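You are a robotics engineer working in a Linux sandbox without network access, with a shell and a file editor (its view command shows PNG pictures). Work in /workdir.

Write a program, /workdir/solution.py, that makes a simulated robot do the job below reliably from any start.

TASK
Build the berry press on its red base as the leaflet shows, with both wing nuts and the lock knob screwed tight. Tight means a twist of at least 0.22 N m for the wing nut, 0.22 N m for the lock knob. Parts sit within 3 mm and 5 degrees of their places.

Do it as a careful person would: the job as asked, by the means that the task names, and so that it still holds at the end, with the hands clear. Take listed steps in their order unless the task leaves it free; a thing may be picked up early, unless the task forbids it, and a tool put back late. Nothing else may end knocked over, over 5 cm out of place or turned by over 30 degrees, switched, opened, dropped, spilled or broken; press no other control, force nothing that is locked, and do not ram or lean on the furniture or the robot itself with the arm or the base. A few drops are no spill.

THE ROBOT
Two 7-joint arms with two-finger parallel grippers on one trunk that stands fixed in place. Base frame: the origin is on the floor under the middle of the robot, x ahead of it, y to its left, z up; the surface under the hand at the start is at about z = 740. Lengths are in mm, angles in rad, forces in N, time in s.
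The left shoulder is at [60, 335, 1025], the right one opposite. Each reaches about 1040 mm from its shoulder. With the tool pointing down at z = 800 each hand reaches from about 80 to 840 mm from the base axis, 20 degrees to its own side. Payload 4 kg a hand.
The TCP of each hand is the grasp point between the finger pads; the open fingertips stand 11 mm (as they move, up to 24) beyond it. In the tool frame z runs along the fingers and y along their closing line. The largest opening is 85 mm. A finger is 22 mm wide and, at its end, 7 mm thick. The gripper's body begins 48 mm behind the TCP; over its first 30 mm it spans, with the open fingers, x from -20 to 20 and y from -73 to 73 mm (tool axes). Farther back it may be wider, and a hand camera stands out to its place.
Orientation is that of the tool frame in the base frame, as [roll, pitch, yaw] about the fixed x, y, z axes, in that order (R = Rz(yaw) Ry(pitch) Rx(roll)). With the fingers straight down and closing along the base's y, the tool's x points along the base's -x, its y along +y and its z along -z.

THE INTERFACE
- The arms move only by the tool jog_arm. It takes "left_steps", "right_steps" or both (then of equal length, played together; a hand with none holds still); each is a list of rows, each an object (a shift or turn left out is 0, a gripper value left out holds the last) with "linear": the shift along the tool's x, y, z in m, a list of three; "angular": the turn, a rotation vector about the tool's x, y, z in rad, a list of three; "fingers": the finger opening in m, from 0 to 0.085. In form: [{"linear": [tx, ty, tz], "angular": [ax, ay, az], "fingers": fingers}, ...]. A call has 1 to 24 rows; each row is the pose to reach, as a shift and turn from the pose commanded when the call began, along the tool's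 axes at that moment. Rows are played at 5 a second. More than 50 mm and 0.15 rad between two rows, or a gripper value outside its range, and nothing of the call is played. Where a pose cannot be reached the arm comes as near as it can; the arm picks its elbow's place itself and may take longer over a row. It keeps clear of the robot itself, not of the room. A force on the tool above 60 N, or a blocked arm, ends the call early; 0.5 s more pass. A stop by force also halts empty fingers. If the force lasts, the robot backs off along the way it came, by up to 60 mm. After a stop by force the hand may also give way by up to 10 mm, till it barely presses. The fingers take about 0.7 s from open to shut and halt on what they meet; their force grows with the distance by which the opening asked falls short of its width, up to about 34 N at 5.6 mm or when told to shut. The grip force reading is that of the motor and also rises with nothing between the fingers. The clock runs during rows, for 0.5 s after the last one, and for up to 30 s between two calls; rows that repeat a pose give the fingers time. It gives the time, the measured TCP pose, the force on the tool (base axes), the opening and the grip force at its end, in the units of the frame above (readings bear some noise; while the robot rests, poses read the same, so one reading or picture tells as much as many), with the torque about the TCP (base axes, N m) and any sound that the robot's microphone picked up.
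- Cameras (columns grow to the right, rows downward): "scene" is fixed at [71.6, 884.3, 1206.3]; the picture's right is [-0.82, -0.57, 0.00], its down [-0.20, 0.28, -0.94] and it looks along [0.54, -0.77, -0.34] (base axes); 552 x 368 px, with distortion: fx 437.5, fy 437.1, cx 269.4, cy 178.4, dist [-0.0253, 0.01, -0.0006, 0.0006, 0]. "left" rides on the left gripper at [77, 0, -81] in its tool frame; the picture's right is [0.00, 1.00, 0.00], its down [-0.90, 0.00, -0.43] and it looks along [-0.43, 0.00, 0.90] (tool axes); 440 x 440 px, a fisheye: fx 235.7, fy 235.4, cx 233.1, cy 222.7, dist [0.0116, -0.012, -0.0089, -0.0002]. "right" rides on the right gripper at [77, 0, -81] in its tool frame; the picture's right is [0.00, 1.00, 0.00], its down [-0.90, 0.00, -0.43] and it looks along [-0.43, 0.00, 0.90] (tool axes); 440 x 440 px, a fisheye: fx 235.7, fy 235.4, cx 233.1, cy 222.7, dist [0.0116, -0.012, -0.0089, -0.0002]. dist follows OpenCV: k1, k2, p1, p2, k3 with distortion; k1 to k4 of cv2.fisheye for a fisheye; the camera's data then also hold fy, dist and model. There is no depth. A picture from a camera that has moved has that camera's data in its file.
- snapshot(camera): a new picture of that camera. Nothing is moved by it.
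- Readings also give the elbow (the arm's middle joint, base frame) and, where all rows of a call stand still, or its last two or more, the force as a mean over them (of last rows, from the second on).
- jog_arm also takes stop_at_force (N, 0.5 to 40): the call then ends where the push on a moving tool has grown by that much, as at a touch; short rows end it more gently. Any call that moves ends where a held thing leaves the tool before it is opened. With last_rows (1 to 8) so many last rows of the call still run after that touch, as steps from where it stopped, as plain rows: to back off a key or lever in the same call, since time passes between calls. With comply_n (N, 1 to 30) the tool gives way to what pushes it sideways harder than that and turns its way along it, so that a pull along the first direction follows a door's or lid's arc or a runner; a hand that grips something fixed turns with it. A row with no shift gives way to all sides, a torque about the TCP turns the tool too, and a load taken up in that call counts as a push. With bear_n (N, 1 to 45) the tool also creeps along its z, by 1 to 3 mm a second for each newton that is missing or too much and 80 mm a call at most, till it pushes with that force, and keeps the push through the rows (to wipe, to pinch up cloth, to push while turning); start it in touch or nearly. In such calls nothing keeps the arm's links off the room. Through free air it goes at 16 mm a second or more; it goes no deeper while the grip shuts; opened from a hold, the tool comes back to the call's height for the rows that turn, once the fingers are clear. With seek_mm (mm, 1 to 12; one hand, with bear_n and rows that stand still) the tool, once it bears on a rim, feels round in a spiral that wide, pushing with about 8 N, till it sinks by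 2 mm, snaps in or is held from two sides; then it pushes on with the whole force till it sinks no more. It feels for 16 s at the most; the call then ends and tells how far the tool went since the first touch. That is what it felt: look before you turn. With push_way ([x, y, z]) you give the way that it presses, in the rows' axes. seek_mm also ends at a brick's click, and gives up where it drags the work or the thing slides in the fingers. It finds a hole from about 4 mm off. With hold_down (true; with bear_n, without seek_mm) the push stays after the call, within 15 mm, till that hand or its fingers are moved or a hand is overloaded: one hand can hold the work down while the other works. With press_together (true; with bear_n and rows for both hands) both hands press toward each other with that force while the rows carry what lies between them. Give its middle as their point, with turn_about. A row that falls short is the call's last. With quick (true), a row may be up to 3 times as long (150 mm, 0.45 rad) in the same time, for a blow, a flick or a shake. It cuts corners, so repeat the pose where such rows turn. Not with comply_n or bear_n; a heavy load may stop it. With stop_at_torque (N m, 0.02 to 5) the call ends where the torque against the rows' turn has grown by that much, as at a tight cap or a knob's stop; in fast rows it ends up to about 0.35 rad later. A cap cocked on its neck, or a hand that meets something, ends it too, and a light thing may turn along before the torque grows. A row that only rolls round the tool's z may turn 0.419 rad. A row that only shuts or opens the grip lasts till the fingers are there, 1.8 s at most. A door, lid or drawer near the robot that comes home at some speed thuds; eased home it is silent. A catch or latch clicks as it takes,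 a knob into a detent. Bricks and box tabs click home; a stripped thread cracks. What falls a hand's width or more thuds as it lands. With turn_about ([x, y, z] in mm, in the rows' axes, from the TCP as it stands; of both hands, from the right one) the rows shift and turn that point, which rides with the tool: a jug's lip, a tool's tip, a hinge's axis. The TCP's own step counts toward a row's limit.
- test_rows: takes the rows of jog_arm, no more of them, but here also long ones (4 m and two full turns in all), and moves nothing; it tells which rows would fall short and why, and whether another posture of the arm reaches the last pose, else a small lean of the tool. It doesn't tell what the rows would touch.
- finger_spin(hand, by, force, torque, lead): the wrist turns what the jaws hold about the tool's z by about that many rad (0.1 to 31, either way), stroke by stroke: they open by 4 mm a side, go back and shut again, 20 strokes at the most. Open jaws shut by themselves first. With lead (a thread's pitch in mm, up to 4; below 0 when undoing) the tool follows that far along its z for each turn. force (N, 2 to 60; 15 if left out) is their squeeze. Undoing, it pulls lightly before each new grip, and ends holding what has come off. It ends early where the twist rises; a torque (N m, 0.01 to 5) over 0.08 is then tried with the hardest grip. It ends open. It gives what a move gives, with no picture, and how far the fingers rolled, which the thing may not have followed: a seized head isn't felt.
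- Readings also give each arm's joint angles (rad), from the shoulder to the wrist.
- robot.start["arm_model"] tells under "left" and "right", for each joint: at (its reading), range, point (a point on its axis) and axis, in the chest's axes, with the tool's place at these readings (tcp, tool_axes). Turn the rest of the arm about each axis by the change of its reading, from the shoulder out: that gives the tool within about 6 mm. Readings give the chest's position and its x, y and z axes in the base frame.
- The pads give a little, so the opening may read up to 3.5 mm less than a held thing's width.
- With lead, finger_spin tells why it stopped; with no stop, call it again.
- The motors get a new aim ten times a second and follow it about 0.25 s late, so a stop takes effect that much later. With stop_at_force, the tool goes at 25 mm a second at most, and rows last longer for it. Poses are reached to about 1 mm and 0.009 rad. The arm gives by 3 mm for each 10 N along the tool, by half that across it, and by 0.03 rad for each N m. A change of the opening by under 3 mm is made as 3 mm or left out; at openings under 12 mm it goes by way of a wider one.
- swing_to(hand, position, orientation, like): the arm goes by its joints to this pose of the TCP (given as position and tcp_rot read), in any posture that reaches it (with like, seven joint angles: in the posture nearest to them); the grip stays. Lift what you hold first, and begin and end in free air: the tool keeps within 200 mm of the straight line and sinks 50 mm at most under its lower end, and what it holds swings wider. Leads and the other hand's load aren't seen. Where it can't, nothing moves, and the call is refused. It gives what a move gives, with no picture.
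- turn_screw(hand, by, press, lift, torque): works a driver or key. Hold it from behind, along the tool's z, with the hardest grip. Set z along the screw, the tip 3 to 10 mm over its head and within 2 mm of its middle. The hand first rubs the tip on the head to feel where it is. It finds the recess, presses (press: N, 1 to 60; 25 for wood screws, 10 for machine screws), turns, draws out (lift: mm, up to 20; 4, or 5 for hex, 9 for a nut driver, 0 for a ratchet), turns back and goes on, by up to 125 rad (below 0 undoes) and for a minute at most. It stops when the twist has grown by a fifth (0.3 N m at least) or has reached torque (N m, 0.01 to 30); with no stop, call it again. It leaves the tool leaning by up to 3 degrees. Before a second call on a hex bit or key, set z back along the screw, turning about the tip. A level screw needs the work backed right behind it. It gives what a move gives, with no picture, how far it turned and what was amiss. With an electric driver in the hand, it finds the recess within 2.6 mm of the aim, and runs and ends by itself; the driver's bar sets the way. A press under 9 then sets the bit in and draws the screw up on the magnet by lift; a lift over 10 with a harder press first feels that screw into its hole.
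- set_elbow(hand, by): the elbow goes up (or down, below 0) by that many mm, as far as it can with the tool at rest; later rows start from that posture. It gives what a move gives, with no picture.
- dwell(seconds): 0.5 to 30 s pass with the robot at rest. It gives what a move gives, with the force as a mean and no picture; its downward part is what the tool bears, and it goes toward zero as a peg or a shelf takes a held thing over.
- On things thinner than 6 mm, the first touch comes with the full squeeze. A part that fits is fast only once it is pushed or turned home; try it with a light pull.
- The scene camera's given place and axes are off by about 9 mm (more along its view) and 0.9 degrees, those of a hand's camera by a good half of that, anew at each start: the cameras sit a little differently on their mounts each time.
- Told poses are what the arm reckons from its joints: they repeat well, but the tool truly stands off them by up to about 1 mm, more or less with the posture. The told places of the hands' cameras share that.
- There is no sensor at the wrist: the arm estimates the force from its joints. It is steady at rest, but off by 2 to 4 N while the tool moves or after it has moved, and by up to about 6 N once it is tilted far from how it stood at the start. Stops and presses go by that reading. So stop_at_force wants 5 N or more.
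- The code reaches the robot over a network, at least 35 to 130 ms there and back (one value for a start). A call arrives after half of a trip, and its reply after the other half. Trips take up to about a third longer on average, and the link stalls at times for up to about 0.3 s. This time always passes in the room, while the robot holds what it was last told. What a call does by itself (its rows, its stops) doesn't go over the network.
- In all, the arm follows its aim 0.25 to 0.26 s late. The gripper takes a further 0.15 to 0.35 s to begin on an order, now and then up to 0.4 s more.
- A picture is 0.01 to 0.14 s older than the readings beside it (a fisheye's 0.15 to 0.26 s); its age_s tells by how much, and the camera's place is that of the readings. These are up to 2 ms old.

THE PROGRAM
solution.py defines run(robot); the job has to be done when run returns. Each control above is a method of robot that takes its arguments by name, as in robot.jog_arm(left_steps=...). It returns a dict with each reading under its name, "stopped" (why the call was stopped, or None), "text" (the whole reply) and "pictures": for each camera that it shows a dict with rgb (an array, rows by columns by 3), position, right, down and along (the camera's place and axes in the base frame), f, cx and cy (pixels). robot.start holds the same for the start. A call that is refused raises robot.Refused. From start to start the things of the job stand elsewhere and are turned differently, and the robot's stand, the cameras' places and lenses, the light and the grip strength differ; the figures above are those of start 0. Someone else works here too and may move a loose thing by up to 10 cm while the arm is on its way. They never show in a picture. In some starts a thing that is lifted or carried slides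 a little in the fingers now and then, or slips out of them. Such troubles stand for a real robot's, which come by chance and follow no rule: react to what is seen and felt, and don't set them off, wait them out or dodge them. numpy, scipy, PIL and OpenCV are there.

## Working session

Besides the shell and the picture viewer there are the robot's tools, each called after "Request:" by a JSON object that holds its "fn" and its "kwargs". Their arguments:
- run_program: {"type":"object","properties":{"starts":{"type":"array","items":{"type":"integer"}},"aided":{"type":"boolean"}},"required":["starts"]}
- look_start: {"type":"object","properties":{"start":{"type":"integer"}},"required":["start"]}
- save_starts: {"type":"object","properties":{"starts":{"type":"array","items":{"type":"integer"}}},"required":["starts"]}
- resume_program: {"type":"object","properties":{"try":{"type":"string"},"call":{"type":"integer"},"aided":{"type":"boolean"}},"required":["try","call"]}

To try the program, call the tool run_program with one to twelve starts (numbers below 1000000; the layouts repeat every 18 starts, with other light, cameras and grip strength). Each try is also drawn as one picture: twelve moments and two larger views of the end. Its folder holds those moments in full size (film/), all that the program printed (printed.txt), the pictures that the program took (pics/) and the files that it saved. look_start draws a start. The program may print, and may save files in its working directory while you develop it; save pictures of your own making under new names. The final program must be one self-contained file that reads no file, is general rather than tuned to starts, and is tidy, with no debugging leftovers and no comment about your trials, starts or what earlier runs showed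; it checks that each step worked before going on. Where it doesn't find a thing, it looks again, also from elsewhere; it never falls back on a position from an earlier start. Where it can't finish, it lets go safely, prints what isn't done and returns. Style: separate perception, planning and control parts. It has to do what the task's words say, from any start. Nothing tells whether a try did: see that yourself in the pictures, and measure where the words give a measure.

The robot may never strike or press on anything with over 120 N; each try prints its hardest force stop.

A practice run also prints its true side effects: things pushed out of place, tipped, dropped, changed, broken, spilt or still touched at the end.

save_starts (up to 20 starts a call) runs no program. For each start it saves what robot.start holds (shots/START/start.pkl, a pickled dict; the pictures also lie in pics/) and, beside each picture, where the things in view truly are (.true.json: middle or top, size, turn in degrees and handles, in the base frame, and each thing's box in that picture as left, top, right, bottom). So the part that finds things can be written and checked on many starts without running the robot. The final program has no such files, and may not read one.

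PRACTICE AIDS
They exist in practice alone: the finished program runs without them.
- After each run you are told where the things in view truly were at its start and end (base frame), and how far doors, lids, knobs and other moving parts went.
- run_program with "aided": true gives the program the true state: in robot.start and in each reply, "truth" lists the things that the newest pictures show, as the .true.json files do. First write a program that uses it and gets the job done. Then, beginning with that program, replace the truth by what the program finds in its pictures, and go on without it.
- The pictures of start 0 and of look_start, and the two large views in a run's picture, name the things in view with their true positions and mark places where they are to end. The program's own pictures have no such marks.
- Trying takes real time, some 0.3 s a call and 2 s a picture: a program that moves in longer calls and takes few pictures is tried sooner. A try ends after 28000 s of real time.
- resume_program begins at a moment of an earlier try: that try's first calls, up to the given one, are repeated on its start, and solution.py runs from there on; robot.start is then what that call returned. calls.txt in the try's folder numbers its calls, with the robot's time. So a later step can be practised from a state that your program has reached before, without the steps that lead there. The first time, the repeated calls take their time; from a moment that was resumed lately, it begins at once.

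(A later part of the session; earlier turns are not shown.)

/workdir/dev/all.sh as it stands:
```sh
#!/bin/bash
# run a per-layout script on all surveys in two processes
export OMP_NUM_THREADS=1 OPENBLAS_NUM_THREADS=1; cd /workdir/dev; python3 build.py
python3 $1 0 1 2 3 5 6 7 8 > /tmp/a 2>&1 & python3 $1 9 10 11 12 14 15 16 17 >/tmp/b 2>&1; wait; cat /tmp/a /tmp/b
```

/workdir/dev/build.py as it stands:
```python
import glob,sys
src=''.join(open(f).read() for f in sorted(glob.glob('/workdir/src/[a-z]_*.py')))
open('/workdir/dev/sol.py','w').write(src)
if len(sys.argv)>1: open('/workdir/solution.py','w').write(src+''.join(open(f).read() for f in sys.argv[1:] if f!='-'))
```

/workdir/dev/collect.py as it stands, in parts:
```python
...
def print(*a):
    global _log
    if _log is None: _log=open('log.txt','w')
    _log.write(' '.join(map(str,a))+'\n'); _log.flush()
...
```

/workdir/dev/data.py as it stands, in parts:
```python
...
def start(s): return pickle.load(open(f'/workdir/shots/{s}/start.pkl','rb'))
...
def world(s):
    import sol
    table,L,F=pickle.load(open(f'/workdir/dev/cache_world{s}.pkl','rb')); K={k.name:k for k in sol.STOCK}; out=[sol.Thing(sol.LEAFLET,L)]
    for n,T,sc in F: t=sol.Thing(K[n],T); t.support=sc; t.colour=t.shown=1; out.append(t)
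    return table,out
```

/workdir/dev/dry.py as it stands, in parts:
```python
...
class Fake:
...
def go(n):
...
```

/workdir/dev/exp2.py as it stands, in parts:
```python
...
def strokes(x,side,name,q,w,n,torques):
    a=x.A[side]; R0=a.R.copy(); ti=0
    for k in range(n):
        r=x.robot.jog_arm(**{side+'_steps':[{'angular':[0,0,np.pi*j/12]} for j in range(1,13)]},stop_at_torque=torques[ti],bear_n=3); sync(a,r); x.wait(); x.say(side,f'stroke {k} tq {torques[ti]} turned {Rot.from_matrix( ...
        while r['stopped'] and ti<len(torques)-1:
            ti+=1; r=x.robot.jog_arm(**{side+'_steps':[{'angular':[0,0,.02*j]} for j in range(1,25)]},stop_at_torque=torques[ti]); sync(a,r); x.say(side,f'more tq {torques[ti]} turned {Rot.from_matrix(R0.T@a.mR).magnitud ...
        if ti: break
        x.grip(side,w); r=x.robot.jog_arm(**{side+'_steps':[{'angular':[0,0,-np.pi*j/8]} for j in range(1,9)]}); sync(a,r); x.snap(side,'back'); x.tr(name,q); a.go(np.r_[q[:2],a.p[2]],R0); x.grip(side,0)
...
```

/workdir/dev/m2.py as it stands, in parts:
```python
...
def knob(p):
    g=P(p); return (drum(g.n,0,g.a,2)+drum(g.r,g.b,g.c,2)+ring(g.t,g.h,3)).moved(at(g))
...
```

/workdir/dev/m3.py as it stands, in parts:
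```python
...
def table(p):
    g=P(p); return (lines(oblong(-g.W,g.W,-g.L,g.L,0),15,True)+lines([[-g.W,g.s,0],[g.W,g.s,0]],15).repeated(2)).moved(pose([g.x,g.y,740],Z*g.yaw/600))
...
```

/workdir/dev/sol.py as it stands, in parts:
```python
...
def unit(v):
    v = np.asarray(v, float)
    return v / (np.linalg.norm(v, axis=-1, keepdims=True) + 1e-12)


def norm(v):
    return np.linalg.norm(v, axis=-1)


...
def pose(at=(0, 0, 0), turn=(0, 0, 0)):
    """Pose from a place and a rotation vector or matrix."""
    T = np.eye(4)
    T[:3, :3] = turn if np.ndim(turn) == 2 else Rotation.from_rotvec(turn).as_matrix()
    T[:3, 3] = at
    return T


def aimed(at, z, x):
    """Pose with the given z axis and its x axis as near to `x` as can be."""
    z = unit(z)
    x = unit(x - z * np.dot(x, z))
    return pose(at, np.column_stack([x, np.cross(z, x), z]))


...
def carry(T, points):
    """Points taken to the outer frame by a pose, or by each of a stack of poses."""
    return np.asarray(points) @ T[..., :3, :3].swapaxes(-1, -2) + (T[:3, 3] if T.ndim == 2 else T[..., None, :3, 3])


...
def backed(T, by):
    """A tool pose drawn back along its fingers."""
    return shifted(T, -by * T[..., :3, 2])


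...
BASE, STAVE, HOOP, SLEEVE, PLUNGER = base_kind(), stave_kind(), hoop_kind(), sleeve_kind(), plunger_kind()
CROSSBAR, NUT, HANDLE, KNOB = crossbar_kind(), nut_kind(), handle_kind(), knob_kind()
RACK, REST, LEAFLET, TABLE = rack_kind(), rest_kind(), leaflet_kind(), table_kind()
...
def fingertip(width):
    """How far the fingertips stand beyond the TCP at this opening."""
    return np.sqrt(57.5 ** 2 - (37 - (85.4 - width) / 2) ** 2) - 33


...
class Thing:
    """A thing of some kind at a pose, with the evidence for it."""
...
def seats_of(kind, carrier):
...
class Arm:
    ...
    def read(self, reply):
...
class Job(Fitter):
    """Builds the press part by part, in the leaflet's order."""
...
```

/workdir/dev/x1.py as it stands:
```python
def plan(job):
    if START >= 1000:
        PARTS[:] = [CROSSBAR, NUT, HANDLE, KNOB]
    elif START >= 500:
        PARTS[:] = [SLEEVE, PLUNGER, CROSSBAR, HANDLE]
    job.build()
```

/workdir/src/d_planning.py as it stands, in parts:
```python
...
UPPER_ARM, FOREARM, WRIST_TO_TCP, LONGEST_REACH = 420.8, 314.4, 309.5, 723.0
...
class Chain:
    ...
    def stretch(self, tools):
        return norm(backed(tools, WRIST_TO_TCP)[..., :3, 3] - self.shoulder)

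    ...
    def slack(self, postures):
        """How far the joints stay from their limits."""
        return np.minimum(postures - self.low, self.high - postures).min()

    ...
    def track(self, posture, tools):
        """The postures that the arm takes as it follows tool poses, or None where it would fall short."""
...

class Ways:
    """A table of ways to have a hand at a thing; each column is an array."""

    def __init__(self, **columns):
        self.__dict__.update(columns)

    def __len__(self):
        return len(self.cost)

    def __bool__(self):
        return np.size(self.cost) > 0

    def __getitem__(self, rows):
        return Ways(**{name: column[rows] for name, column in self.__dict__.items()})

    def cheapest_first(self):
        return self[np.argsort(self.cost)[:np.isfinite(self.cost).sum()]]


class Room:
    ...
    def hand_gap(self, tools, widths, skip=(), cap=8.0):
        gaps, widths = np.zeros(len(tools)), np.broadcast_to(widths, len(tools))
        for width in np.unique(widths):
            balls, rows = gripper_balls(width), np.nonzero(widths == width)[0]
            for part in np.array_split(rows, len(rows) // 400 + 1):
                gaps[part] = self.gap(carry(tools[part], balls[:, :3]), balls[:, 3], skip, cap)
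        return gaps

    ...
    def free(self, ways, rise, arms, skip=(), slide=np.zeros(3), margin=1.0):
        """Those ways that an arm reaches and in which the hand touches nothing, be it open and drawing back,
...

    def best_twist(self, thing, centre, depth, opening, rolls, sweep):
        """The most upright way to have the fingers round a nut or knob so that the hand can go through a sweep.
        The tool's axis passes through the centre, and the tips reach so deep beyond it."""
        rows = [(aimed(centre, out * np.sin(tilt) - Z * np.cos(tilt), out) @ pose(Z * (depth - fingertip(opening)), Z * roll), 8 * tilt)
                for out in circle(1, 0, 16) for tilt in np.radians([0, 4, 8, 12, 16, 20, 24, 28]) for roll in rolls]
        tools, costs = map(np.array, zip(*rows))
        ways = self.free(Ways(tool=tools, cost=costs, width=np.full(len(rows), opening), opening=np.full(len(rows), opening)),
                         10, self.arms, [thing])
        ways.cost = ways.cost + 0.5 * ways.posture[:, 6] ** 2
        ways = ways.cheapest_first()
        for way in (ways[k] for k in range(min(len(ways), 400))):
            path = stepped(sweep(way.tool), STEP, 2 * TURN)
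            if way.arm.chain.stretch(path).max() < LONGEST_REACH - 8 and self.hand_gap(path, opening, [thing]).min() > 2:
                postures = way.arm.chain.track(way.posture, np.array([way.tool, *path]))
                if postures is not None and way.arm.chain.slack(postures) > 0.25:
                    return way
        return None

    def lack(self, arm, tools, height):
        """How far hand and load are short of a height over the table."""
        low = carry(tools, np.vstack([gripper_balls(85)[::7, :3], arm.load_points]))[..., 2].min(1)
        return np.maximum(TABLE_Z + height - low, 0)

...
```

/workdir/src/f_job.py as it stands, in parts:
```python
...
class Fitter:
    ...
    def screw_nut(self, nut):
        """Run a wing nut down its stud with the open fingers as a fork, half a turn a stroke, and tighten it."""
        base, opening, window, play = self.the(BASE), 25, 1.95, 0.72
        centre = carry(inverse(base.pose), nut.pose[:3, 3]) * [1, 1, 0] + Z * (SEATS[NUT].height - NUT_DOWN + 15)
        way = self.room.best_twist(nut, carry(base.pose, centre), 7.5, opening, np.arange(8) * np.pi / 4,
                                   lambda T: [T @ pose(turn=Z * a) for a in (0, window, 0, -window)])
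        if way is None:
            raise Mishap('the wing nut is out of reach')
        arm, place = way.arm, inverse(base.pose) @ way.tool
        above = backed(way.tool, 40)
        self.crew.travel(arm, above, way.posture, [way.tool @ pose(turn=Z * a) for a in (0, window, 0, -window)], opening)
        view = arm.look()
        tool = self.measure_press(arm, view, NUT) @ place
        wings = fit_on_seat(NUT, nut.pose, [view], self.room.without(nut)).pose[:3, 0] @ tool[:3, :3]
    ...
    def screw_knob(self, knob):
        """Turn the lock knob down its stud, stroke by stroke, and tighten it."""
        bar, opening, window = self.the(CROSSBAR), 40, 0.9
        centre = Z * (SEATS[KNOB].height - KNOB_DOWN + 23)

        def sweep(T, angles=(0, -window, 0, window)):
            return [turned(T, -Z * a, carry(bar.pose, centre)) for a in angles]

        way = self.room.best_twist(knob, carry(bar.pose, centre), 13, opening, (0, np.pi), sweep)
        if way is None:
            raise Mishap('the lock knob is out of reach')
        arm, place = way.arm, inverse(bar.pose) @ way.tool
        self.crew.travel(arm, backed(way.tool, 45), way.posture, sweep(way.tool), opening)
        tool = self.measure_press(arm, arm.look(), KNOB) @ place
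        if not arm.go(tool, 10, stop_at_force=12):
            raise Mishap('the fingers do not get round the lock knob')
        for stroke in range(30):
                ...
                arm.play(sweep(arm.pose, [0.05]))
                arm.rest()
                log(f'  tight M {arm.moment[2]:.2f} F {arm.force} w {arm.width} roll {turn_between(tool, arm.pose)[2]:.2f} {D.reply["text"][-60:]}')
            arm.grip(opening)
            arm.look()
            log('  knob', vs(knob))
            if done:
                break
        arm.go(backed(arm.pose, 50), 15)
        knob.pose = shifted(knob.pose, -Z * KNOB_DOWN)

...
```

```bash
cd /workdir; sed -n 330,600p src/c_perception.py; cat dev/data.py dev/lk.py
```

```text
        """The mean of the views' images at a height over the table, and how well that is seen."""
        size = 2 * (self.reach + self.border) + 1
        total = sum(flat.lifted(image, height, size) for flat, image in zip(self.flats, images))
        return cv2.split(total / (total[..., -1:] + 0.1))

    def edges(self, height):
        height = 3 * round(height / 3)
        if height not in self.layers:
            self.layers[height] = self.gather([flat.edges for flat in self.flats], height)
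        return self.layers[height]

    def add(self, total, layer, offset, share):
        x, y = round(offset[0] / self.cell) + self.border, round(offset[1] / self.cell) + self.border
        cv2.scaleAdd(layer[y:y + total.shape[0], x:x + total.shape[1]], share, total, total)

    def search(self, kind, rests, count):
        """The best guesses for a thing of this kind that lies in one of the given ways."""
        if not self.flats:
            return []
        tints = kind.tint and [flat.tint(kind.tint) - 0.4 for flat in self.flats]
        tint_at = functools.lru_cache(None)(lambda height: self.gather(tints, height)[0])
        guesses = []
        for rest in rests:
            points, angles = top_lines(kind, rest)
            core = carry(rest, kind.core)
            best = np.full(tuple(2 * self.reach[::-1] + 1), -1, np.float32)
            best_yaw = np.zeros_like(best)
            for yaw in yaws_of(kind, rest, 1.6 * self.cell):
                spin, score = pose(turn=Z * yaw), np.zeros_like(best)
                for k, (point, angle) in enumerate(zip(carry(spin, points).tolist(), angles + 2 * yaw)):
                    cos, sin, shown = self.edges(point[2])
                    self.add(score, cos, point, np.cos(angle) / len(points))
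                    self.add(score, sin, point, np.sin(angle) / len(points))
                    if k % 3 == 0:
                        self.add(score, shown, point, -0.6 / len(points))
                for point in carry(spin, core).tolist() if tints else ():
                    self.add(score, tint_at(6 * round(point[2] / 6 + 0.4)), point, 0.6 / len(core))
                best_yaw[score > best] = yaw
                np.maximum(best, score, best)
            rows, columns = np.nonzero(best == cv2.dilate(best, np.ones((int(16 / self.cell) | 1,) * 2)))
            for rank, k in enumerate(np.argsort(-best[rows, columns])[:count]):
                at = (np.array([columns[k], rows[k]]) - self.reach) * self.cell
                T = self.window @ pose([*at, 0], Z * best_yaw[rows[k], columns[k]]) @ rest
                guesses.append((best[rows[k], columns[k]] + 0.2 * (rank == 0 and any(rest is r for r in kind.rests)), T))
        return [T for _, T in sorted(guesses, key=lambda guess: -guess[0])]


def top_lines(kind, rest, most=56):
    """Level lines of a lying thing that show from above: points and doubled angles of their normals."""
    shape = kind.shape.moved(rest)
    points, tangents = shape.outline(np.array([1.0, 2.0, 3000.0]))
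    shown = np.mean([~shape.hides(points, eye) for eye in circle(150, 400, 6, 0.3)], axis=0)
    keep = np.nonzero((shown > 0.7) & (abs(tangents[:, 2]) < 0.6))[0]
    keep = np.random.RandomState(0).permutation(keep)[:most]
    return points[keep], 2 * np.arctan2(tangents[keep, 1], tangents[keep, 0]) + np.pi


def yaws_of(kind, rest, step):
    """The turns on the table that look different, `step` mm apart at the thing's far end."""
    if kind.round and abs(rest[2, 2]) > 0.99:
        return [0.0]
    twice = any(np.allclose(HALF_TURN @ rest, rest @ twin, atol=0.1) for twin in kind.twins)
    span = np.pi if twice else 2 * np.pi
    far = min(norm(carry(rest, kind.corners)[:, :2]).max(), 90)
    return np.linspace(0, span, int(span * far / step) + 1, endpoint=False)


LEVEL = np.array([5, 5, 0.3, 0.005, 0.005, 0.1])
FLAT = np.array([5, 5, 0.002, 1e-5, 1e-5, 0.1])
LOOSE = np.array([5, 5, 6, 0.2, 0.2, 0.1])


def nearest_views(views, point, most=5):
    """The nearest views that have the point in their frame."""
    views = [view for view in views if view.in_frame(view.project(point))]
    return sorted(views, key=lambda view: norm(view.eye - point))[:most]


def clashes(thing, others):
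    """Whether the thing would stand inside the table or one of the others."""
    skin = carry(thing.pose, thing.kind.skin)
    if skin[:, 2].min() < TABLE_Z - 5:
        return True
    for other in others:
        if norm(other.middle - thing.middle) < other.kind.radius + thing.kind.radius:
            inner = (other.gap(np.vstack([skin, carry(thing.pose, thing.kind.core)])) < -3).sum()
            inner += (thing.gap(carry(other.pose, np.vstack([other.kind.skin, other.kind.core]))) < -3).sum()
            if inner > 3 or norm(other.middle - thing.middle) < 10 and other.kind is thing.kind:
                return True
    return False


def best_fit(kind, T, views, others, widths=(2.5, 1.5, 1, 0.7)):
    """Fit a guess, level as it is unless it clearly fits better when let loose."""
    thing = Thing(kind, T)
    views = nearest_views(views, thing.middle)
    thing.fit(views, LEVEL, others, widths)
    if kind.leans and len(views) > 1 and thing.score > 0.2:
        loose = Thing(kind, T).fit(views, LOOSE, others, widths[:1] + widths)
        if loose.score > thing.score + 0.02:
            thing = loose
    if kind is BASE and thing.score > 0.3:
        turns = [Thing(kind, thing.pose @ pose(turn=Z * k * np.pi / 4)).judge(views, others) for k in range(8)]
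        thing = max(turns, key=lambda t: t.score).fit(views, LEVEL, others, widths[1:])
    thing.views = views
    return thing


def shake(thing, others, rounds):
    """Try to better a doubtful fit from disturbed poses."""
    random = np.random.RandomState(1)
    for _ in range(rounds):
        T = shifted(turned(thing.pose, random.randn(3) * 0.12, thing.middle), random.randn(3) * 4)
        other = Thing(thing.kind, T).fit(thing.views, LOOSE, others)
        if other.score > thing.score + 0.005 and not clashes(other, others):
            other.views, thing = thing.views, other
    return thing


def plausible(kind, T, table, others):
    """Whether a guess has its weight over the table and is not for the most part inside another thing."""
    core = carry(T, kind.core)
    on_table = (abs(carry(inverse(table.pose), core.mean(0))[:2]) < TABLE_HALF).all()
    return on_table and not any((other.gap(core) < 0).mean() > 0.3 for other in others)


def find_things(views, window, half, cell, wanted, table, known):
    """Search a window of the table for so many things of each kind as `wanted` says."""
    found = []
    for least, leaning in ((0.56, False), (0.52, True), (0.42, True)):
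        missing = {kind: count - sum(t.kind is kind for t in found) for kind, count in wanted.items()}
        if not any(missing.values()):
            break
        evidence = Evidence(views, window, half, cell, table, known + found)
        fits = []
        for kind, count in missing.items():
            if count:
                guesses = evidence.search(kind, kind.rests + leaning * kind.leans, count + 3)
                guesses = [T for T in guesses if plausible(kind, T, table, known + found)]
                fits += [best_fit(kind, T, views, known + found) for T in guesses[:count + 1 + len(kind.rests) + 4 * leaning]]
        for thing in sorted(fits, key=lambda t: -t.score):
            if missing[thing.kind] and thing.shown > 0.1 and plausible(thing.kind, thing.pose, table, known + found):
                if leaning and thing.kind.leans and 0.35 < thing.score < 0.62 and len(thing.views) > 1:
                    thing = shake(thing, known + found, 6)
                if thing.score > least and not clashes(thing, known + found):
                    found.append(thing)
                    missing[thing.kind] -= 1
    return found


def find_leaflet(views, table):
    evidence = Evidence(views, table.pose, TABLE_HALF - [100, 250], 5.0, table, border=270)
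    fits = [Thing(LEAFLET, T).fit(views, LEVEL * [4, 4, 9, 4, 4, 1], widths=(6, 4, 3, 2, 1))
            for T in evidence.search(LEAFLET, LEAFLET.rests, 5)]
    return max(fits, key=lambda thing: thing.score)


def guess_table(pictures):
    """The table's rough pose, from where the pictures show light wood and the red strips at its ends."""
    cell = 8.0
    x, y = np.meshgrid(np.arange(-500, 1500, cell), np.arange(-1500, 1500, cell))
    plane = np.dstack([x, y, 0 * x + TABLE_Z])
    votes = 0
    for picture in pictures:
        view = View(picture, told_pose(picture))
        hue, depth, light = cv2.split(cv2.cvtColor(cv2.GaussianBlur(view.rgb, (0, 0), 0.8), cv2.COLOR_RGB2HSV))
        warm = (hue > 11) & (hue < 28) & (depth > 43) & (light > 40)
        masks = np.dstack([warm & (light > 0.72 * np.percentile(light[warm], 92)),
                           ((hue < 7) | (hue > 167)) & (depth > 63), light > 0]) & (light > 45)[..., None]
        if view.fisheye:
            masks[290:] = False
        ahead = (plane - view.eye) @ view.camera[:3, 2:3] > 0
        votes = votes + view.sample(masks.astype(np.float32), view.project(plane)) * ahead
    wood, red, seen = cv2.split(votes)
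    wood, red = (2 * wood - seen + red) / np.maximum(seen, 1), red / np.maximum(seen, 1)
    around = np.dstack(np.meshgrid(*[np.arange(-800, 801, cell)] * 2))

    def best_place(yaw):
        deep, wide = abs(around @ heading(yaw)[:2]), abs(around @ heading(yaw + np.pi / 2)[:2])
        top = (deep < 350) & (wide < 600)
        strips = top & (wide > 555)
        expected = 1.0 * (top & ~strips) - 0.7 * ((deep < 290) & (wide < 495)) - ((deep < 410) & (wide < 660) & ~top)
        score = sum(cv2.filter2D(image, -1, kernel.astype(np.float32), borderType=cv2.BORDER_CONSTANT)
                    for image, kernel in ((wood, expected), (red, 4 * strips)))
        return score.max(), yaw, plane.reshape(-1, 3)[score.argmax()].tolist()

    yaw = max(map(best_place, np.radians(np.arange(-88, 90, 4))))[1]
    _, yaw, at = max(map(best_place, yaw + np.radians(np.arange(-3, 3.1, 0.5))))
    return Thing(TABLE, pose(at, Z * yaw))


CLOSE_WIDTHS = (4, 2.5, 1.5, 1, 0.7)


def laid_level(thing):
    """The pose nearest to the thing's own in which it rests on the bare table, and how far off that is (mm)."""
    kind, best = thing.kind, (thing.pose, np.inf)
    for rest, twin in itertools.product(kind.rests, kind.twins):
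        up = thing.pose[:3, :3] @ (rest @ twin)[2, :3]
        T = turned(thing.pose, unit(np.cross(up, Z)) * np.arccos(np.clip(up[2], -1, 1)), thing.middle)
        T = shifted(T, Z * (TABLE_Z - carry(T, kind.corners)[:, 2].min()))
        best = min(best, (T, norm(carry(T, kind.corners) - carry(thing.pose, kind.corners)).max()), key=lambda pair: pair[1])
    return best


def settle(thing, others):
    """Lay a thing level, unless it shows clearly that it leans on something."""
    T, off = laid_level(thing)
    if off < 2.5 or not thing.kind.leans:
        thing.pose = T if thing.kind is not LEAFLET else thing.pose
    elif off < 12 and thing.views:
        level = Thing(thing.kind, T).fit(thing.views, FLAT, others)
        propped = any(other.gap(carry(thing.pose, thing.kind.skin), 0, 3).min() < 3 for other in others)
        if level.score > thing.judge(thing.views, others).score - (0.01 if propped else 0.08) and not clashes(level, others):
            thing.pose = laid_level(level)[0]


def refit(thing, views, others):
    """A fresh fit of a thing in closer views; it keeps its tilt and height if it lies level."""
    fresh = Thing(thing.kind, thing.pose).fit(views, FLAT, others, CLOSE_WIDTHS)
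    fresh.views = views + thing.views[:3]
    if laid_level(thing)[1] > 0.5:
        both = Thing(thing.kind, thing.pose).fit(fresh.views, LOOSE, others, CLOSE_WIDTHS).judge(views, others)
        if both.score > fresh.score - 0.03:
            both.views, fresh = fresh.views, both
    return fresh


def most_likely(kind, T, views, others, steady, loose, guesses, axes=np.eye(3)):
    """Fit a thing that ought to be at T, give or take `steady`; another pose has to fit clearly better."""
    best = Thing(kind, T).fit(views, steady, others, CLOSE_WIDTHS[2:], axes)
    needed = best.support + 0.08
    for guess in [T, *guesses]:
        if best.support < 0.72:
            other = Thing(kind, guess).fit(views, loose, others, CLOSE_WIDTHS, axes)
            if other.support > needed and other.shown > 0.3:
                best, needed = other, other.support + 0.02
    best.views = views
    return best


def fit_in_hand(kind, T, tool, pinch, view, others, doubt):
    """Fit a held thing that was last known at T; it may have slid, or swung about the pinched spot."""
    steady = doubt * np.array([1, 0.6, 1, 0.008, 0.008, 0.008])
    guesses = [shifted(turned(T, swing * tool[:3, 1], pinch), -Z * slide)
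               for swing in (0, 0.15, -0.15, 0.35, -0.35, 0.6, -0.6) for slide in (0, 6)]
    return most_likely(kind, T, [view], others, steady, [3, 0.6, 3, 0.03, 0.1, 0.03], guesses[1:], tool[:3, :3])


def fit_on_seat(kind, T, views, others):
    """Fit a part that ought to sit at T, but may have stuck higher up or aslant."""
    middle, spin = carry(T, kind.middle), 0.25 if kind is NUT else 0.02
    guesses = [shifted(T, Z * up) for up in (4, 8, 13, 19)]
    guesses += [shifted(turned(T, 0.12 * axis, middle), Z * 0.1 * kind.radius) for axis in (T[:3, 0], -T[:3, 0], T[:3, 1], -T[:3, 1])]
    return most_likely(kind, T, views, others, [1, 1, 0.8, 0.008, 0.008, spin], [3, 3, 4, 0.08, 0.08, spin + 0.1], guesses)


def misfit(kind, T, wanted):
    """How far a thing at T is from the wanted pose, as a share of what still counts as the same place."""
    turn = turn_between(wanted, T) * [1, 1, not (kind.round or kind is NUT)]
    return max(norm(carry(T, kind.middle) - carry(wanted, kind.middle)) / 3, norm(turn) / 0.07)
import sys,pickle,glob,json,time; sys.path.insert(0,'/workdir/dev')
import numpy as np
np.set_printoptions(suppress=True,precision=2,linewidth=200)
SURVEYS={int(d.split('start')[1]):d for d in glob.glob('/workdir/runs/00[45]_start*')}
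NAMES={'base':'base','stave':'stave','hoop':'hoop','sleeve':'sleeve','plunger':'plunger','crossbar':'crossbar','nut':'wing nut','handle':'handle','knob':'lock knob','rack':'rack','rest':'rest'}
def truth(s):
    T={}
    for f in glob.glob(f'/workdir/shots/{s}/pics/*.true.json'):
        d=json.load(open(f))
        for t in (d if isinstance(d,list) else d.get('things',d)): T[(t['name'],tuple(t['centre']))]=t
    return [dict(t,kind=NAMES[t['name'].split()[-1]]) for t in T.values()]
def store(s): return pickle.load(open(SURVEYS[s]+'/store.pkl','rb'))
def start(s): return pickle.load(open(f'/workdir/shots/{s}/start.pkl','rb'))
def survey(s):
    import sol,os
    st=store(s); f=f'/workdir/dev/cache_mount{s}.pkl'
    if os.path.exists(f): M=pickle.load(open(f,'rb'))
    else:
        M={k:sol.calibrate_mount([x['pic'] for x in st if x['side']==k]) for k in('left','right')}; pickle.dump(M,open(f,'wb'))
    x,y,yaw=pickle.load(open(SURVEYS[s]+'/table.pkl','rb')); table=sol.pose([x,y,740],sol.Z*yaw); V=[]
    for x in st:
        T=sol.pose(x['p'],x['R']); v=sol.View(x['pic'],sol.camera_pose(x['pic'],T,M[x['side']]),[(85,T)]); v.balance(table); v.name=x['name']; v.side=x['side']; V.append(v)
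    return table,V
def overlay(view,things,centre=None,span=200,size=440,others=()):
    import sol,cv2
    if centre is None: M=np.eye(3)[:2]*size/440
    else:
        c=view.project(np.array(centre,float)); k=size/(span*235/np.linalg.norm(view.eye-centre)); M=np.array([[k,0,size/2-k*c[0]],[0,k,size/2-k*c[1]]])
    im=cv2.warpAffine(np.clip(view.rgb*view.gain,0,255).astype(np.uint8)[...,::-1],M,(size,size),flags=cv2.INTER_CUBIC)
    for i,t in enumerate(things):
        P,_,_=t.lines_in(view,others)
        if len(P):
            for p in view.project(sol.carry(t.pose,P))@M[:,:2].T+M[:,2]: cv2.circle(im,tuple(int(a*16) for a in p),14,[(0,255,0),(255,0,0),(255,0,255),(255,255,0)][i%4],-1,cv2.LINE_AA,4)
    return im
def world(s):
    import sol
    table,L,F=pickle.load(open(f'/workdir/dev/cache_world{s}.pkl','rb')); K={k.name:k for k in sol.STOCK}; out=[sol.Thing(sol.LEAFLET,L)]
    for n,T,sc in F: t=sol.Thing(K[n],T); t.support=sc; t.colour=t.shown=1; out.append(t)
    return table,out
from data import *
import sol
from sol import *
KINDS={k.name:k for k in [*STOCK,LEAFLET,TABLE]}
def looks(run):
    d=glob.glob(f'/workdir/runs/{run}')[0]; out=[]
    with open(d+'/looks.pkl','rb') as f:
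        while True:
            try: L=pickle.load(f)
            except EOFError: break
            v=View.__new__(View); v.__dict__.update(L['view']); v.rgb=cv2.imdecode(v.rgb,1); L['view']=v
            L['things']=[Thing(KINDS[t[0]],t[1]) for t in L['things']]; out.append(L)
    return out
def true_of(L,kind,near):
    c=[t for t in L['truth'] if NAMES.get(t['name'].split()[-1])==kind.name]
    return min(c,key=lambda t:norm(t['centre']-near)) if c else None
def sheet(ims,cols,name):
    while len(ims)%cols: ims.append(0*ims[0])
    cv2.imwrite('/workdir/view/'+name+'.png',np.vstack([np.hstack(ims[i:i+cols]) for i in range(0,len(ims),cols)]))
def label(im,s): cv2.putText(im,str(s),(4,16),0,.5,(0,255,255),1,cv2.LINE_AA); return im
```

```bash
cd /workdir/dev; python3 build.py; cat > t30.py <<'E'
from dry import *
def dbg(n):
    R=Fake(start(n)); J=Job(R); J.log=J.room.log=[]; CUR[0]=J; table,W=world(n)
    J.room.table.pose=table; base=[t for t in W if t.kind is BASE][0]
    J.room.things=[t for t in W if t.kind in (BASE,LEAFLET,RACK,REST)]
    for k in (STAVE,HOOP,CROSSBAR):
        for T in seats_of(k,base): J.room.things.append(Thing(k,T))
    out=[]
    for T in seats_of(NUT,base)[[0,8]]:
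        c=T[:3,3]+Z*6.25
        row=[]
        for a in J.arms:
            d=(c-a.chain.shoulder); hd=norm(d[:2]); 
            for tl in range(0,45):
                z=unit(d*[1,1,0])*np.sin(np.radians(tl))-Z*np.cos(np.radians(tl))
                if norm(c-z*(309.5+15)-a.chain.shoulder)<700: break
            row.append((round(hd),tl))
        out.append((c[:2].round().tolist(),row))
    c=base.pose[:3,3]+Z*285; row=[]
    for a in J.arms:
            d=(c-a.chain.shoulder); hd=norm(d[:2]); 
            for tl in range(0,45):
                z=unit(d*[1,1,0])*np.sin(np.radians(tl))-Z*np.cos(np.radians(tl))
                if norm(c-z*(309.5+10)-a.chain.shoulder)<700: break
            row.append((round(hd),tl))
    print(n,out,'knob',c[:2].round(),row)
for n in [0,1,2,3,5,6,7,8,9,10,11,12,14,15,16,17]: dbg(n)
print(start(0)['arm_model']['left']['range'])
E
python3 t30.py
```

```text
0 [([633.0, -94.0], [(716, 12), (622, 0)]), ([627.0, 118.0], [(608, 0), (726, 13)])] knob [630.  12.] [(655, 6), (668, 8)]
1 [([733.0, 14.0], [(746, 17), (758, 19)]), ([521.0, 12.0], [(562, 0), (577, 0)])] knob [627.  13.] [(652, 6), (665, 8)]
2 [([625.0, -86.0], [(705, 10), (618, 0)]), ([625.0, 126.0], [(603, 0), (730, 14)])] knob [625.  20.] [(647, 5), (668, 8)]
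3 [([624.0, -136.0], [(735, 15), (598, 0)]), ([625.0, 76.0], [(621, 0), (698, 9)])] knob [624. -30.] [(672, 9), (642, 4)]
5 [([467.0, -22.0], [(542, 0), (514, 0)]), ([679.0, -33.0], [(720, 12), (690, 7)])] knob [573. -28.] [(628, 2), (599, 0)]
6 [([763.0, -25.0], [(790, 24), (769, 21)]), ([558.0, -79.0], [(648, 0), (561, 0)])] knob [661. -52.] [(715, 16), (664, 8)]
7 [([625.0, -36.0], [(676, 5), (640, 0)]), ([625.0, 176.0], [(587, 0), (762, 20)])] knob [625.  70.] [(625, 1), (695, 13)]
8 [([675.0, -36.0], [(718, 12), (683, 6)]), ([675.0, 176.0], [(635, 0), (800, 26)])] knob [675.  70.] [(669, 9), (736, 20)]
9 [([568.0, 75.0], [(571, 0), (653, 1)]), ([780.0, 78.0], [(765, 20), (831, 31)])] knob [674.  77.] [(667, 8), (740, 20)]
10 [([514.0, -578.0], [(1020, 44), (515, 0)]), ([359.0, -433.0], [(825, 30), (315, 0)])] knob [ 437. -505.] [(921, 44), (413, 0)]
11 [([693.0, -195.0], [(826, 30), (649, 0)]), ([680.0, 16.0], [(697, 9), (713, 11)])] knob [686. -89.] [(757, 23), (673, 9)]
12 [([599.0, 135.0], [(574, 0), (715, 12)]), ([810.0, 126.0], [(779, 22), (881, 40)])] knob [705. 131.] [(676, 10), (795, 29)]
14 [([640.0, -196.0], [(786, 24), (597, 0)]), ([638.0, 16.0], [(660, 2), (677, 5)])] knob [639. -90.] [(718, 17), (630, 2)]
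15 [([625.0, -86.0], [(704, 10), (618, 0)]), ([625.0, 126.0], [(602, 0), (729, 14)])] knob [625.  20.] [(647, 5), (667, 8)]
16 [([468.0, 360.0], [(409, 0), (806, 27)]), ([519.0, 565.0], [(514, 0), (1011, 44)])] knob [494. 462.] [(452, 0), (908, 44)]
17 [([544.0, -116.0], [(662, 3), (531, 0)]), ([536.0, 96.0], [(533, 0), (643, 0)])] knob [540. -10.] [(591, 0), (580, 0)]
[[-3.05433, 3.05433], [-2.19911, 2.19911], [-3.05433, 3.05433], [0.03491, 2.53073], [-3.05433, 3.05433], [-2.04204, 2.04204], [-3.05433, 3.05433]]
```

```bash
cd /workdir; python3 - <<'E'
import re
s=open('src/d_planning.py').read()
a=s.index('    def best_twist('); b=s.index('    def lack(')
s=s[:a]+'''    def best_twist(self, thing, centre, twist):
        """The most upright way to have the fingers round a nut or knob in which the hand can go through its strokes.
        The tool's axis passes through the centre."""
        rows = [(aimed(centre, out * np.sin(tilt) - Z * np.cos(tilt), out) @ pose(Z * (depth - fingertip(twist.opening)), Z * roll),
                 8 * tilt + (twist.depths[0] - depth) / 4)
                for out in circle(1, 0, 16) for tilt in np.radians(np.arange(0, 31, 3)) for roll in twist.rolls for depth in twist.depths]
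        tools, costs = map(np.array, zip(*rows))
        widths = np.full(len(rows), twist.opening)
        ways = self.free(Ways(tool=tools, cost=costs, width=widths, opening=widths), 10, self.arms, [thing])
        ways.cost = ways.cost + 0.5 * ways.posture[:, 6] ** 2
        ways = ways.cheapest_first()
        for way in (ways[k] for k in range(len(ways))):
            path = twist.rehearsal(way.tool, centre)
            if way.arm.chain.stretch(path).max() < LONGEST_REACH - 5 and self.hand_gap(path, twist.opening, [thing]).min() > 2:
                postures = way.arm.chain.track(way.posture, path)
                if postures is not None and way.arm.chain.slack(postures) > 0.25:
                    return way
        return None

'''+s[b:]
a=s.index('class Ways:')
s=s[:a]+'''class Twist:
    """How a nut or knob is turned: the fingers' opening, how far their tips may pass its centre, the hand's possible
    rolls, and half a stroke. A fork turns about the tool's axis and is lifted between strokes; a grip turns about the thread's."""

    def __init__(self, opening, depths, rolls, window, fork):
        self.opening, self.depths, self.rolls, self.window, self.fork = opening, depths, rolls, window, fork

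    def turned(self, tool, centre, angle):
        return turned(tool, angle * (tool[:3, 2] if self.fork else -Z), centre)

    def rehearsal(self, tool, centre):
        """Poses that stand for all that the hand does."""
        there = [self.turned(tool, centre, angle) for angle in np.linspace(-self.window, self.window, 13)]
        back = [backed(T, 36 * self.fork) for T in there]
        return np.array(there[6:] + back[::-1] + there[:7] + [backed(tool, 45)])


TWISTS = {NUT: Twist(25, (7.5, 5, 2.5), np.arange(8) * np.pi / 4, 1.95, True), KNOB: Twist(40, (13, 10), (0, np.pi), 0.9, False)}


'''+s[a:]
open('src/d_planning.py','w').write(s)
s=open('src/f_job.py').read()
s=s.replace('''self.room.best_twist(nut, carry(base.pose, centre), 7.5, opening, np.arange(8) * np.pi / 4,
                                   lambda T: [T @ pose(turn=Z * a) for a in (0, window, 0, -window)])''','self.room.best_twist(nut, carry(base.pose, centre), TWISTS[NUT])')
s=s.replace('''self.room.best_twist(knob, carry(bar.pose, centre), 13, opening, (0, np.pi), sweep)''','self.room.best_twist(knob, carry(bar.pose, centre), TWISTS[KNOB])')
s=s.replace('''        arm.go(backed(arm.pose, 50), 15)
        knob.pose''','''        arm.go(tool)
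        arm.go(backed(arm.pose, 45), 15)
        knob.pose''')
open('src/f_job.py','w').write(s)
E
dev/all.sh dry.py 2>&1 | uniq -c | sed 's/stave://g; s/w36\///g; s/\/c[-0-9.]*//g' | cut -c1-420
```

```text
      1 0 shots 10 survey 40s total 832s cpu 46 swings 5 short 0 l52>38 l20>70 l20>20 l64>30 l38>52 l38>52 l10/slide20>80T l10/w12>10 SHOVEtave[823. 217.][-38.  92.]t34 !no_free_route SHOVEtave[789. 300.][  0. 130.]t20 SHOVEtave[789. 420.][-85.  85.]t20 l20>70T r10/w12>10 hoop:r12/w19>12 leeve:r12/w5>12 unger:r24/w31>24 ssbar:r12/w10>12 g nut:r0/w44>90 TWl0 g nut:r0/w44>90 TWr3 andle:r24/w23>24  knob:l12/w30>12 TWl12
      1 1 shots 9 survey 36s total 779s cpu 51 swings 9 short 0 r52>38 l19>70 l20>70 l30>60 l38>52 l20>70T l10/w12>10 l30>60T r20/w12>20 l20>70T l30/w12>30 hoop:l0/w19>0 leeve:r12/w5>12 unger:r24/w31>24 ssbar:r25/w10>24 g nut:r0/w44>90 TWr21 g nut:r0/w44>90 TWr0 andle:r12/w23>12  knob:l12/w30>12 TWl12
      1 2 shots 10 survey 40s total 808s cpu 46 swings 24 short 0 r20>70 r20>70 r30>60 l30>60 l30>60 l38>52 l20>70T r10/w12>10 SHOVEtave[831. 390.][-92.  92.]t34 l30>60T l10/w12>10 hoop:l0/w19>0 leeve:r12/w5>12 unger:r12/w31>12 ssbar:r15/w10>12 g nut:r0/w44>90 TWl0 g nut:r0/w44>90 TWr3 andle:r24/w23>24  knob:l12/w30>12 TWl9
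      1 3 shots 10 survey 37s total 595s cpu 97 swings 19 short 0 r30>60 r30>60 r30/slide40>60 l20>70 l20>70 l38>52 SHOVEtave[739. -47.][-37. -15.]t20 SHOVEtave[712. -59.][15. 37.]t49 SHOVEtave[659. 135.][-70.   0.]t1 r55>38T r10/w12>10 SHOVEtave[723. -31.][-28.  28.]t20 STUCK a stave could not be fitted
      1 5 shots 10 survey 38s total 780s cpu 47 swings 15 short 0 r20>70 l10>80 l30>60 l28>52 l20>70T l20>20 l52>38 l20>70T r0/w12>0 l20>70T l10/w12>10 hoop:l0/w19>0 leeve:r0/w5>0 unger:r0/w31>0 ssbar:r12/w10>12 g nut:r0/w44>90 TWr9 g nut:r0/w44>90 TWr0 andle:r12/w23>12  knob:l12/w30>12 TWr3
      4    SHORT [ 659.71  -50.14 1034.98] [ 0.6   1.    0.49  0.31 -0.21  1.84 -1.4 ]
      1 6 shots 10 survey 36s total 774s cpu 33 swings 14 short 4 l20>20 l3>70 l44>38 l30>60 r38>52 l38>52T r10/w12>10 r43>38T r30/w12>30 l21>70T l30/w12>30 hoop:l12/w19>12 leeve:r12/w5>12 unger:r12/w31>12 ssbar:r3/w10>12 g nut:r0/w44>90 TWr21 g nut:r0/w44>90 TWr0 andle:r12/w23>12  knob:r24/w30>24 TWr12
      1 7 shots 10 survey 45s total 776s cpu 37 swings 14 short 0 r38>52 l22>60 l25>70 l20/w12>70 r30>60 r60>30 l38>52T l10/w12>10 l30>60T l20/w12>20 hoop:l0/w19>0 leeve:r12/w5>12 unger:r12/w31>12 ssbar:r24/w10>24 g nut:r0/w44>90 TWl0 g nut:r0/w44>90 TWr3 SHOVEndle[ 814. -185.][-130.    0.]t20 andle:r24/w23>24  knob:l12/w30>12 TWl6
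      5    SHORT [ 675.37   72.05 1034.98] [ 0.28  1.   -0.11  0.31 -0.11  1.8   1.37]
      1 8 shots 9 survey 37s total 899s cpu 34 swings 24 short 5 l38>52 l10>10 l20>20 r20>70 l30>60 l20>70 l30>60T l10/w12>10 SHOVEtave[842. -83.][-46. -19.]t34 SHOVEtave[805. -98.][  -0. -130.]t34 SHOVEtave[ 805. -218.][-42. -42.]t20 SHOVEtave[ 769. -254.][-120.  -50.]t20 r20/slide20>70T r20/w12>20 hoop:l0/w19>0 leeve:l24/w5>24 unger:r36/w31>36 ssbar:r24/w10>24 g nut:r0/w44>90 TWl3 g nut:r0/w44>90 TWr9 andle:l24/w23
      4    SHORT [ 675.08   78.28 1034.98] [ 0.19  1.08 -1.01  0.27  0.69  1.86  1.29]
      1 9 shots 10 survey 39s total 725s cpu 57 swings 10 short 4 r30>60 l20>20 l30>60 l38>52 l30>60 l38>52T l10/w12>10 l22>70T l20/w12>20 hoop:l0/w19>0 leeve:l24/w5>24 unger:r24/w31>24 ssbar:l12/w10>12 g nut:r0/w44>90 TWl21 g nut:l0/w44>90 TWl0 andle:l12/w23>12  knob:l12/w30>12 TWl12
      1 10 shots 9 survey 35s total 759s cpu 49 swings 19 short 0 r30>60 r40/w12>40 r20>70 r52>38 r38>52 r10>80T r0/w12>0 r33>60T r0/w12>0 SHOVEtave[ 907. -381.][-92.  92.]t49 r38>52T r10>10 hoop:r0/w19>0 leeve:r0/w5>0 unger:r0/w31>0 ssbar:r30/w14>60 g nut:r0/w44>90 TWr0 g nut:r0/w44>90 TWr0 andle:r0/w23>0  knob:r12/w30>12 TWr0
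      5    SHORT [ 685.18  -88.15 1034.98] [ 0.45  1.01 -0.08  0.27  0.28  1.82 -1.37]
      1 11 shots 10 survey 36s total 815s cpu 46 swings 4 short 5 l30>60 l35>30 l30>60 r30>60 r30>60 l20>70T r10/w12>10 l20>70T r20/w12>20 l26>70T r30/w12>30 hoop:r0/w19>0 leeve:r12/w5>12 unger:r12/w31>12 ssbar:r12/w10>12 g nut:r0/w44>90 TWr6 g nut:r0/w44>90 TWl12 andle:r36/w23>36  knob:l24/w30>24 TWr12
      1 12 shots 10 survey 38s total 617s cpu 55 swings 21 short 0 l25>60 l52>38 l30>60 l10>90T l10/w12 !no_free_route l10/w12>10 l38>52 l41>52 SHOVEtave[712. 212.][40.  0.]t34 SHOVEtave[742. 212.][-46.  19.]t34 SHOVEtave[705. 227.][46. 19.]t20 SHOVEtave[742. 242.][-50.   0.]t20 SHOVEtave[702. 242.][40.  0.]t49 SHOVEtave[732. 242.][-40.   0.]t34 SHOVEtave[702. 242.][40.  0.]t1 SHOVEtave[732. 242.][-40.   0.]t34 SHOVE
      1 14 shots 10 survey 38s total 857s cpu 37 swings 15 short 0 r20>70 r30>60 l0>90 l20>70 l30>60 l38>52T r10/w12>10 l20>70T r0/w12>0 r38>52T r20/w12>20 hoop:r0/w19>0 leeve:r0/w5>0 unger:r12/w31>12 ssbar:l15/w14>75 g nut:r0/w44>90 TWr0 SHOVE nut[786. -96.][ -50. -120.]t20 g nut:r0/w44>90 TWl6 andle:r12/w23>12  knob:l24/w30>24 TWr9
      1 15 shots 9 survey 35s total 750s cpu 29 swings 14 short 0 l20/w12>20 l10/slide20>80 l20>70 l38>52 l30>60 l38>52 l38>52T r20>20 hoop:r12/w19>12 leeve:r24/w5>24 unger:r12/w31>12 ssbar:r14/w10>12 g nut:r0/w44>90 TWl0 g nut:l16/w44>16T g nut:r0/w44>90 TWr3 andle:r12/w23>12T andle:r24/w23>24  knob:l12/w30>12 TWl9
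      1 16 shots 9 survey 31s total 843s cpu 53 swings 15 short 0 l30>60 l52>38 l20>70 l38>52 l30>60T l0/w12>0 l20>70T l10>10 l20>70T l0/w12>0 l30>60T l0/w12>0 hoop:l0/w19>0 leeve:l0/w5>0 unger:l36/w31>36 ssbar:l9/w10>36 g nut:l16/w44>16T g nut:l0/w44>90 TWl0 SHOVE nut[865. 129.][-130.    0.]t34 g nut:l8/w44>8T g nut:l0/w44>90 TWl0 andle:l0/w23>0  knob:l0/w30>0 TWl0
      1 17 shots 10 survey 37s total 750s cpu 48 swings 10 short 0 r30>60 l10>80 l36>52 l30>60 l60>30 l10>80T r0/w12>0 r38>52 l20>70T l0/w12>0 hoop:l0/w19>0 leeve:r0/w5>0 unger:r12/w31>12 ssbar:r0/w10>0 g nut:r0/w44>90 TWr0 g nut:r0/w44>90 TWl0 andle:r36/w23>36  knob:l12/w30>12 TWl3
```

```bash
cd /workdir; python3 dev/build.py dev/wrap.py dev/x1.py; python3 -c "import ast;ast.parse(open('solution.py').read())"
```

```text
(no output)
```

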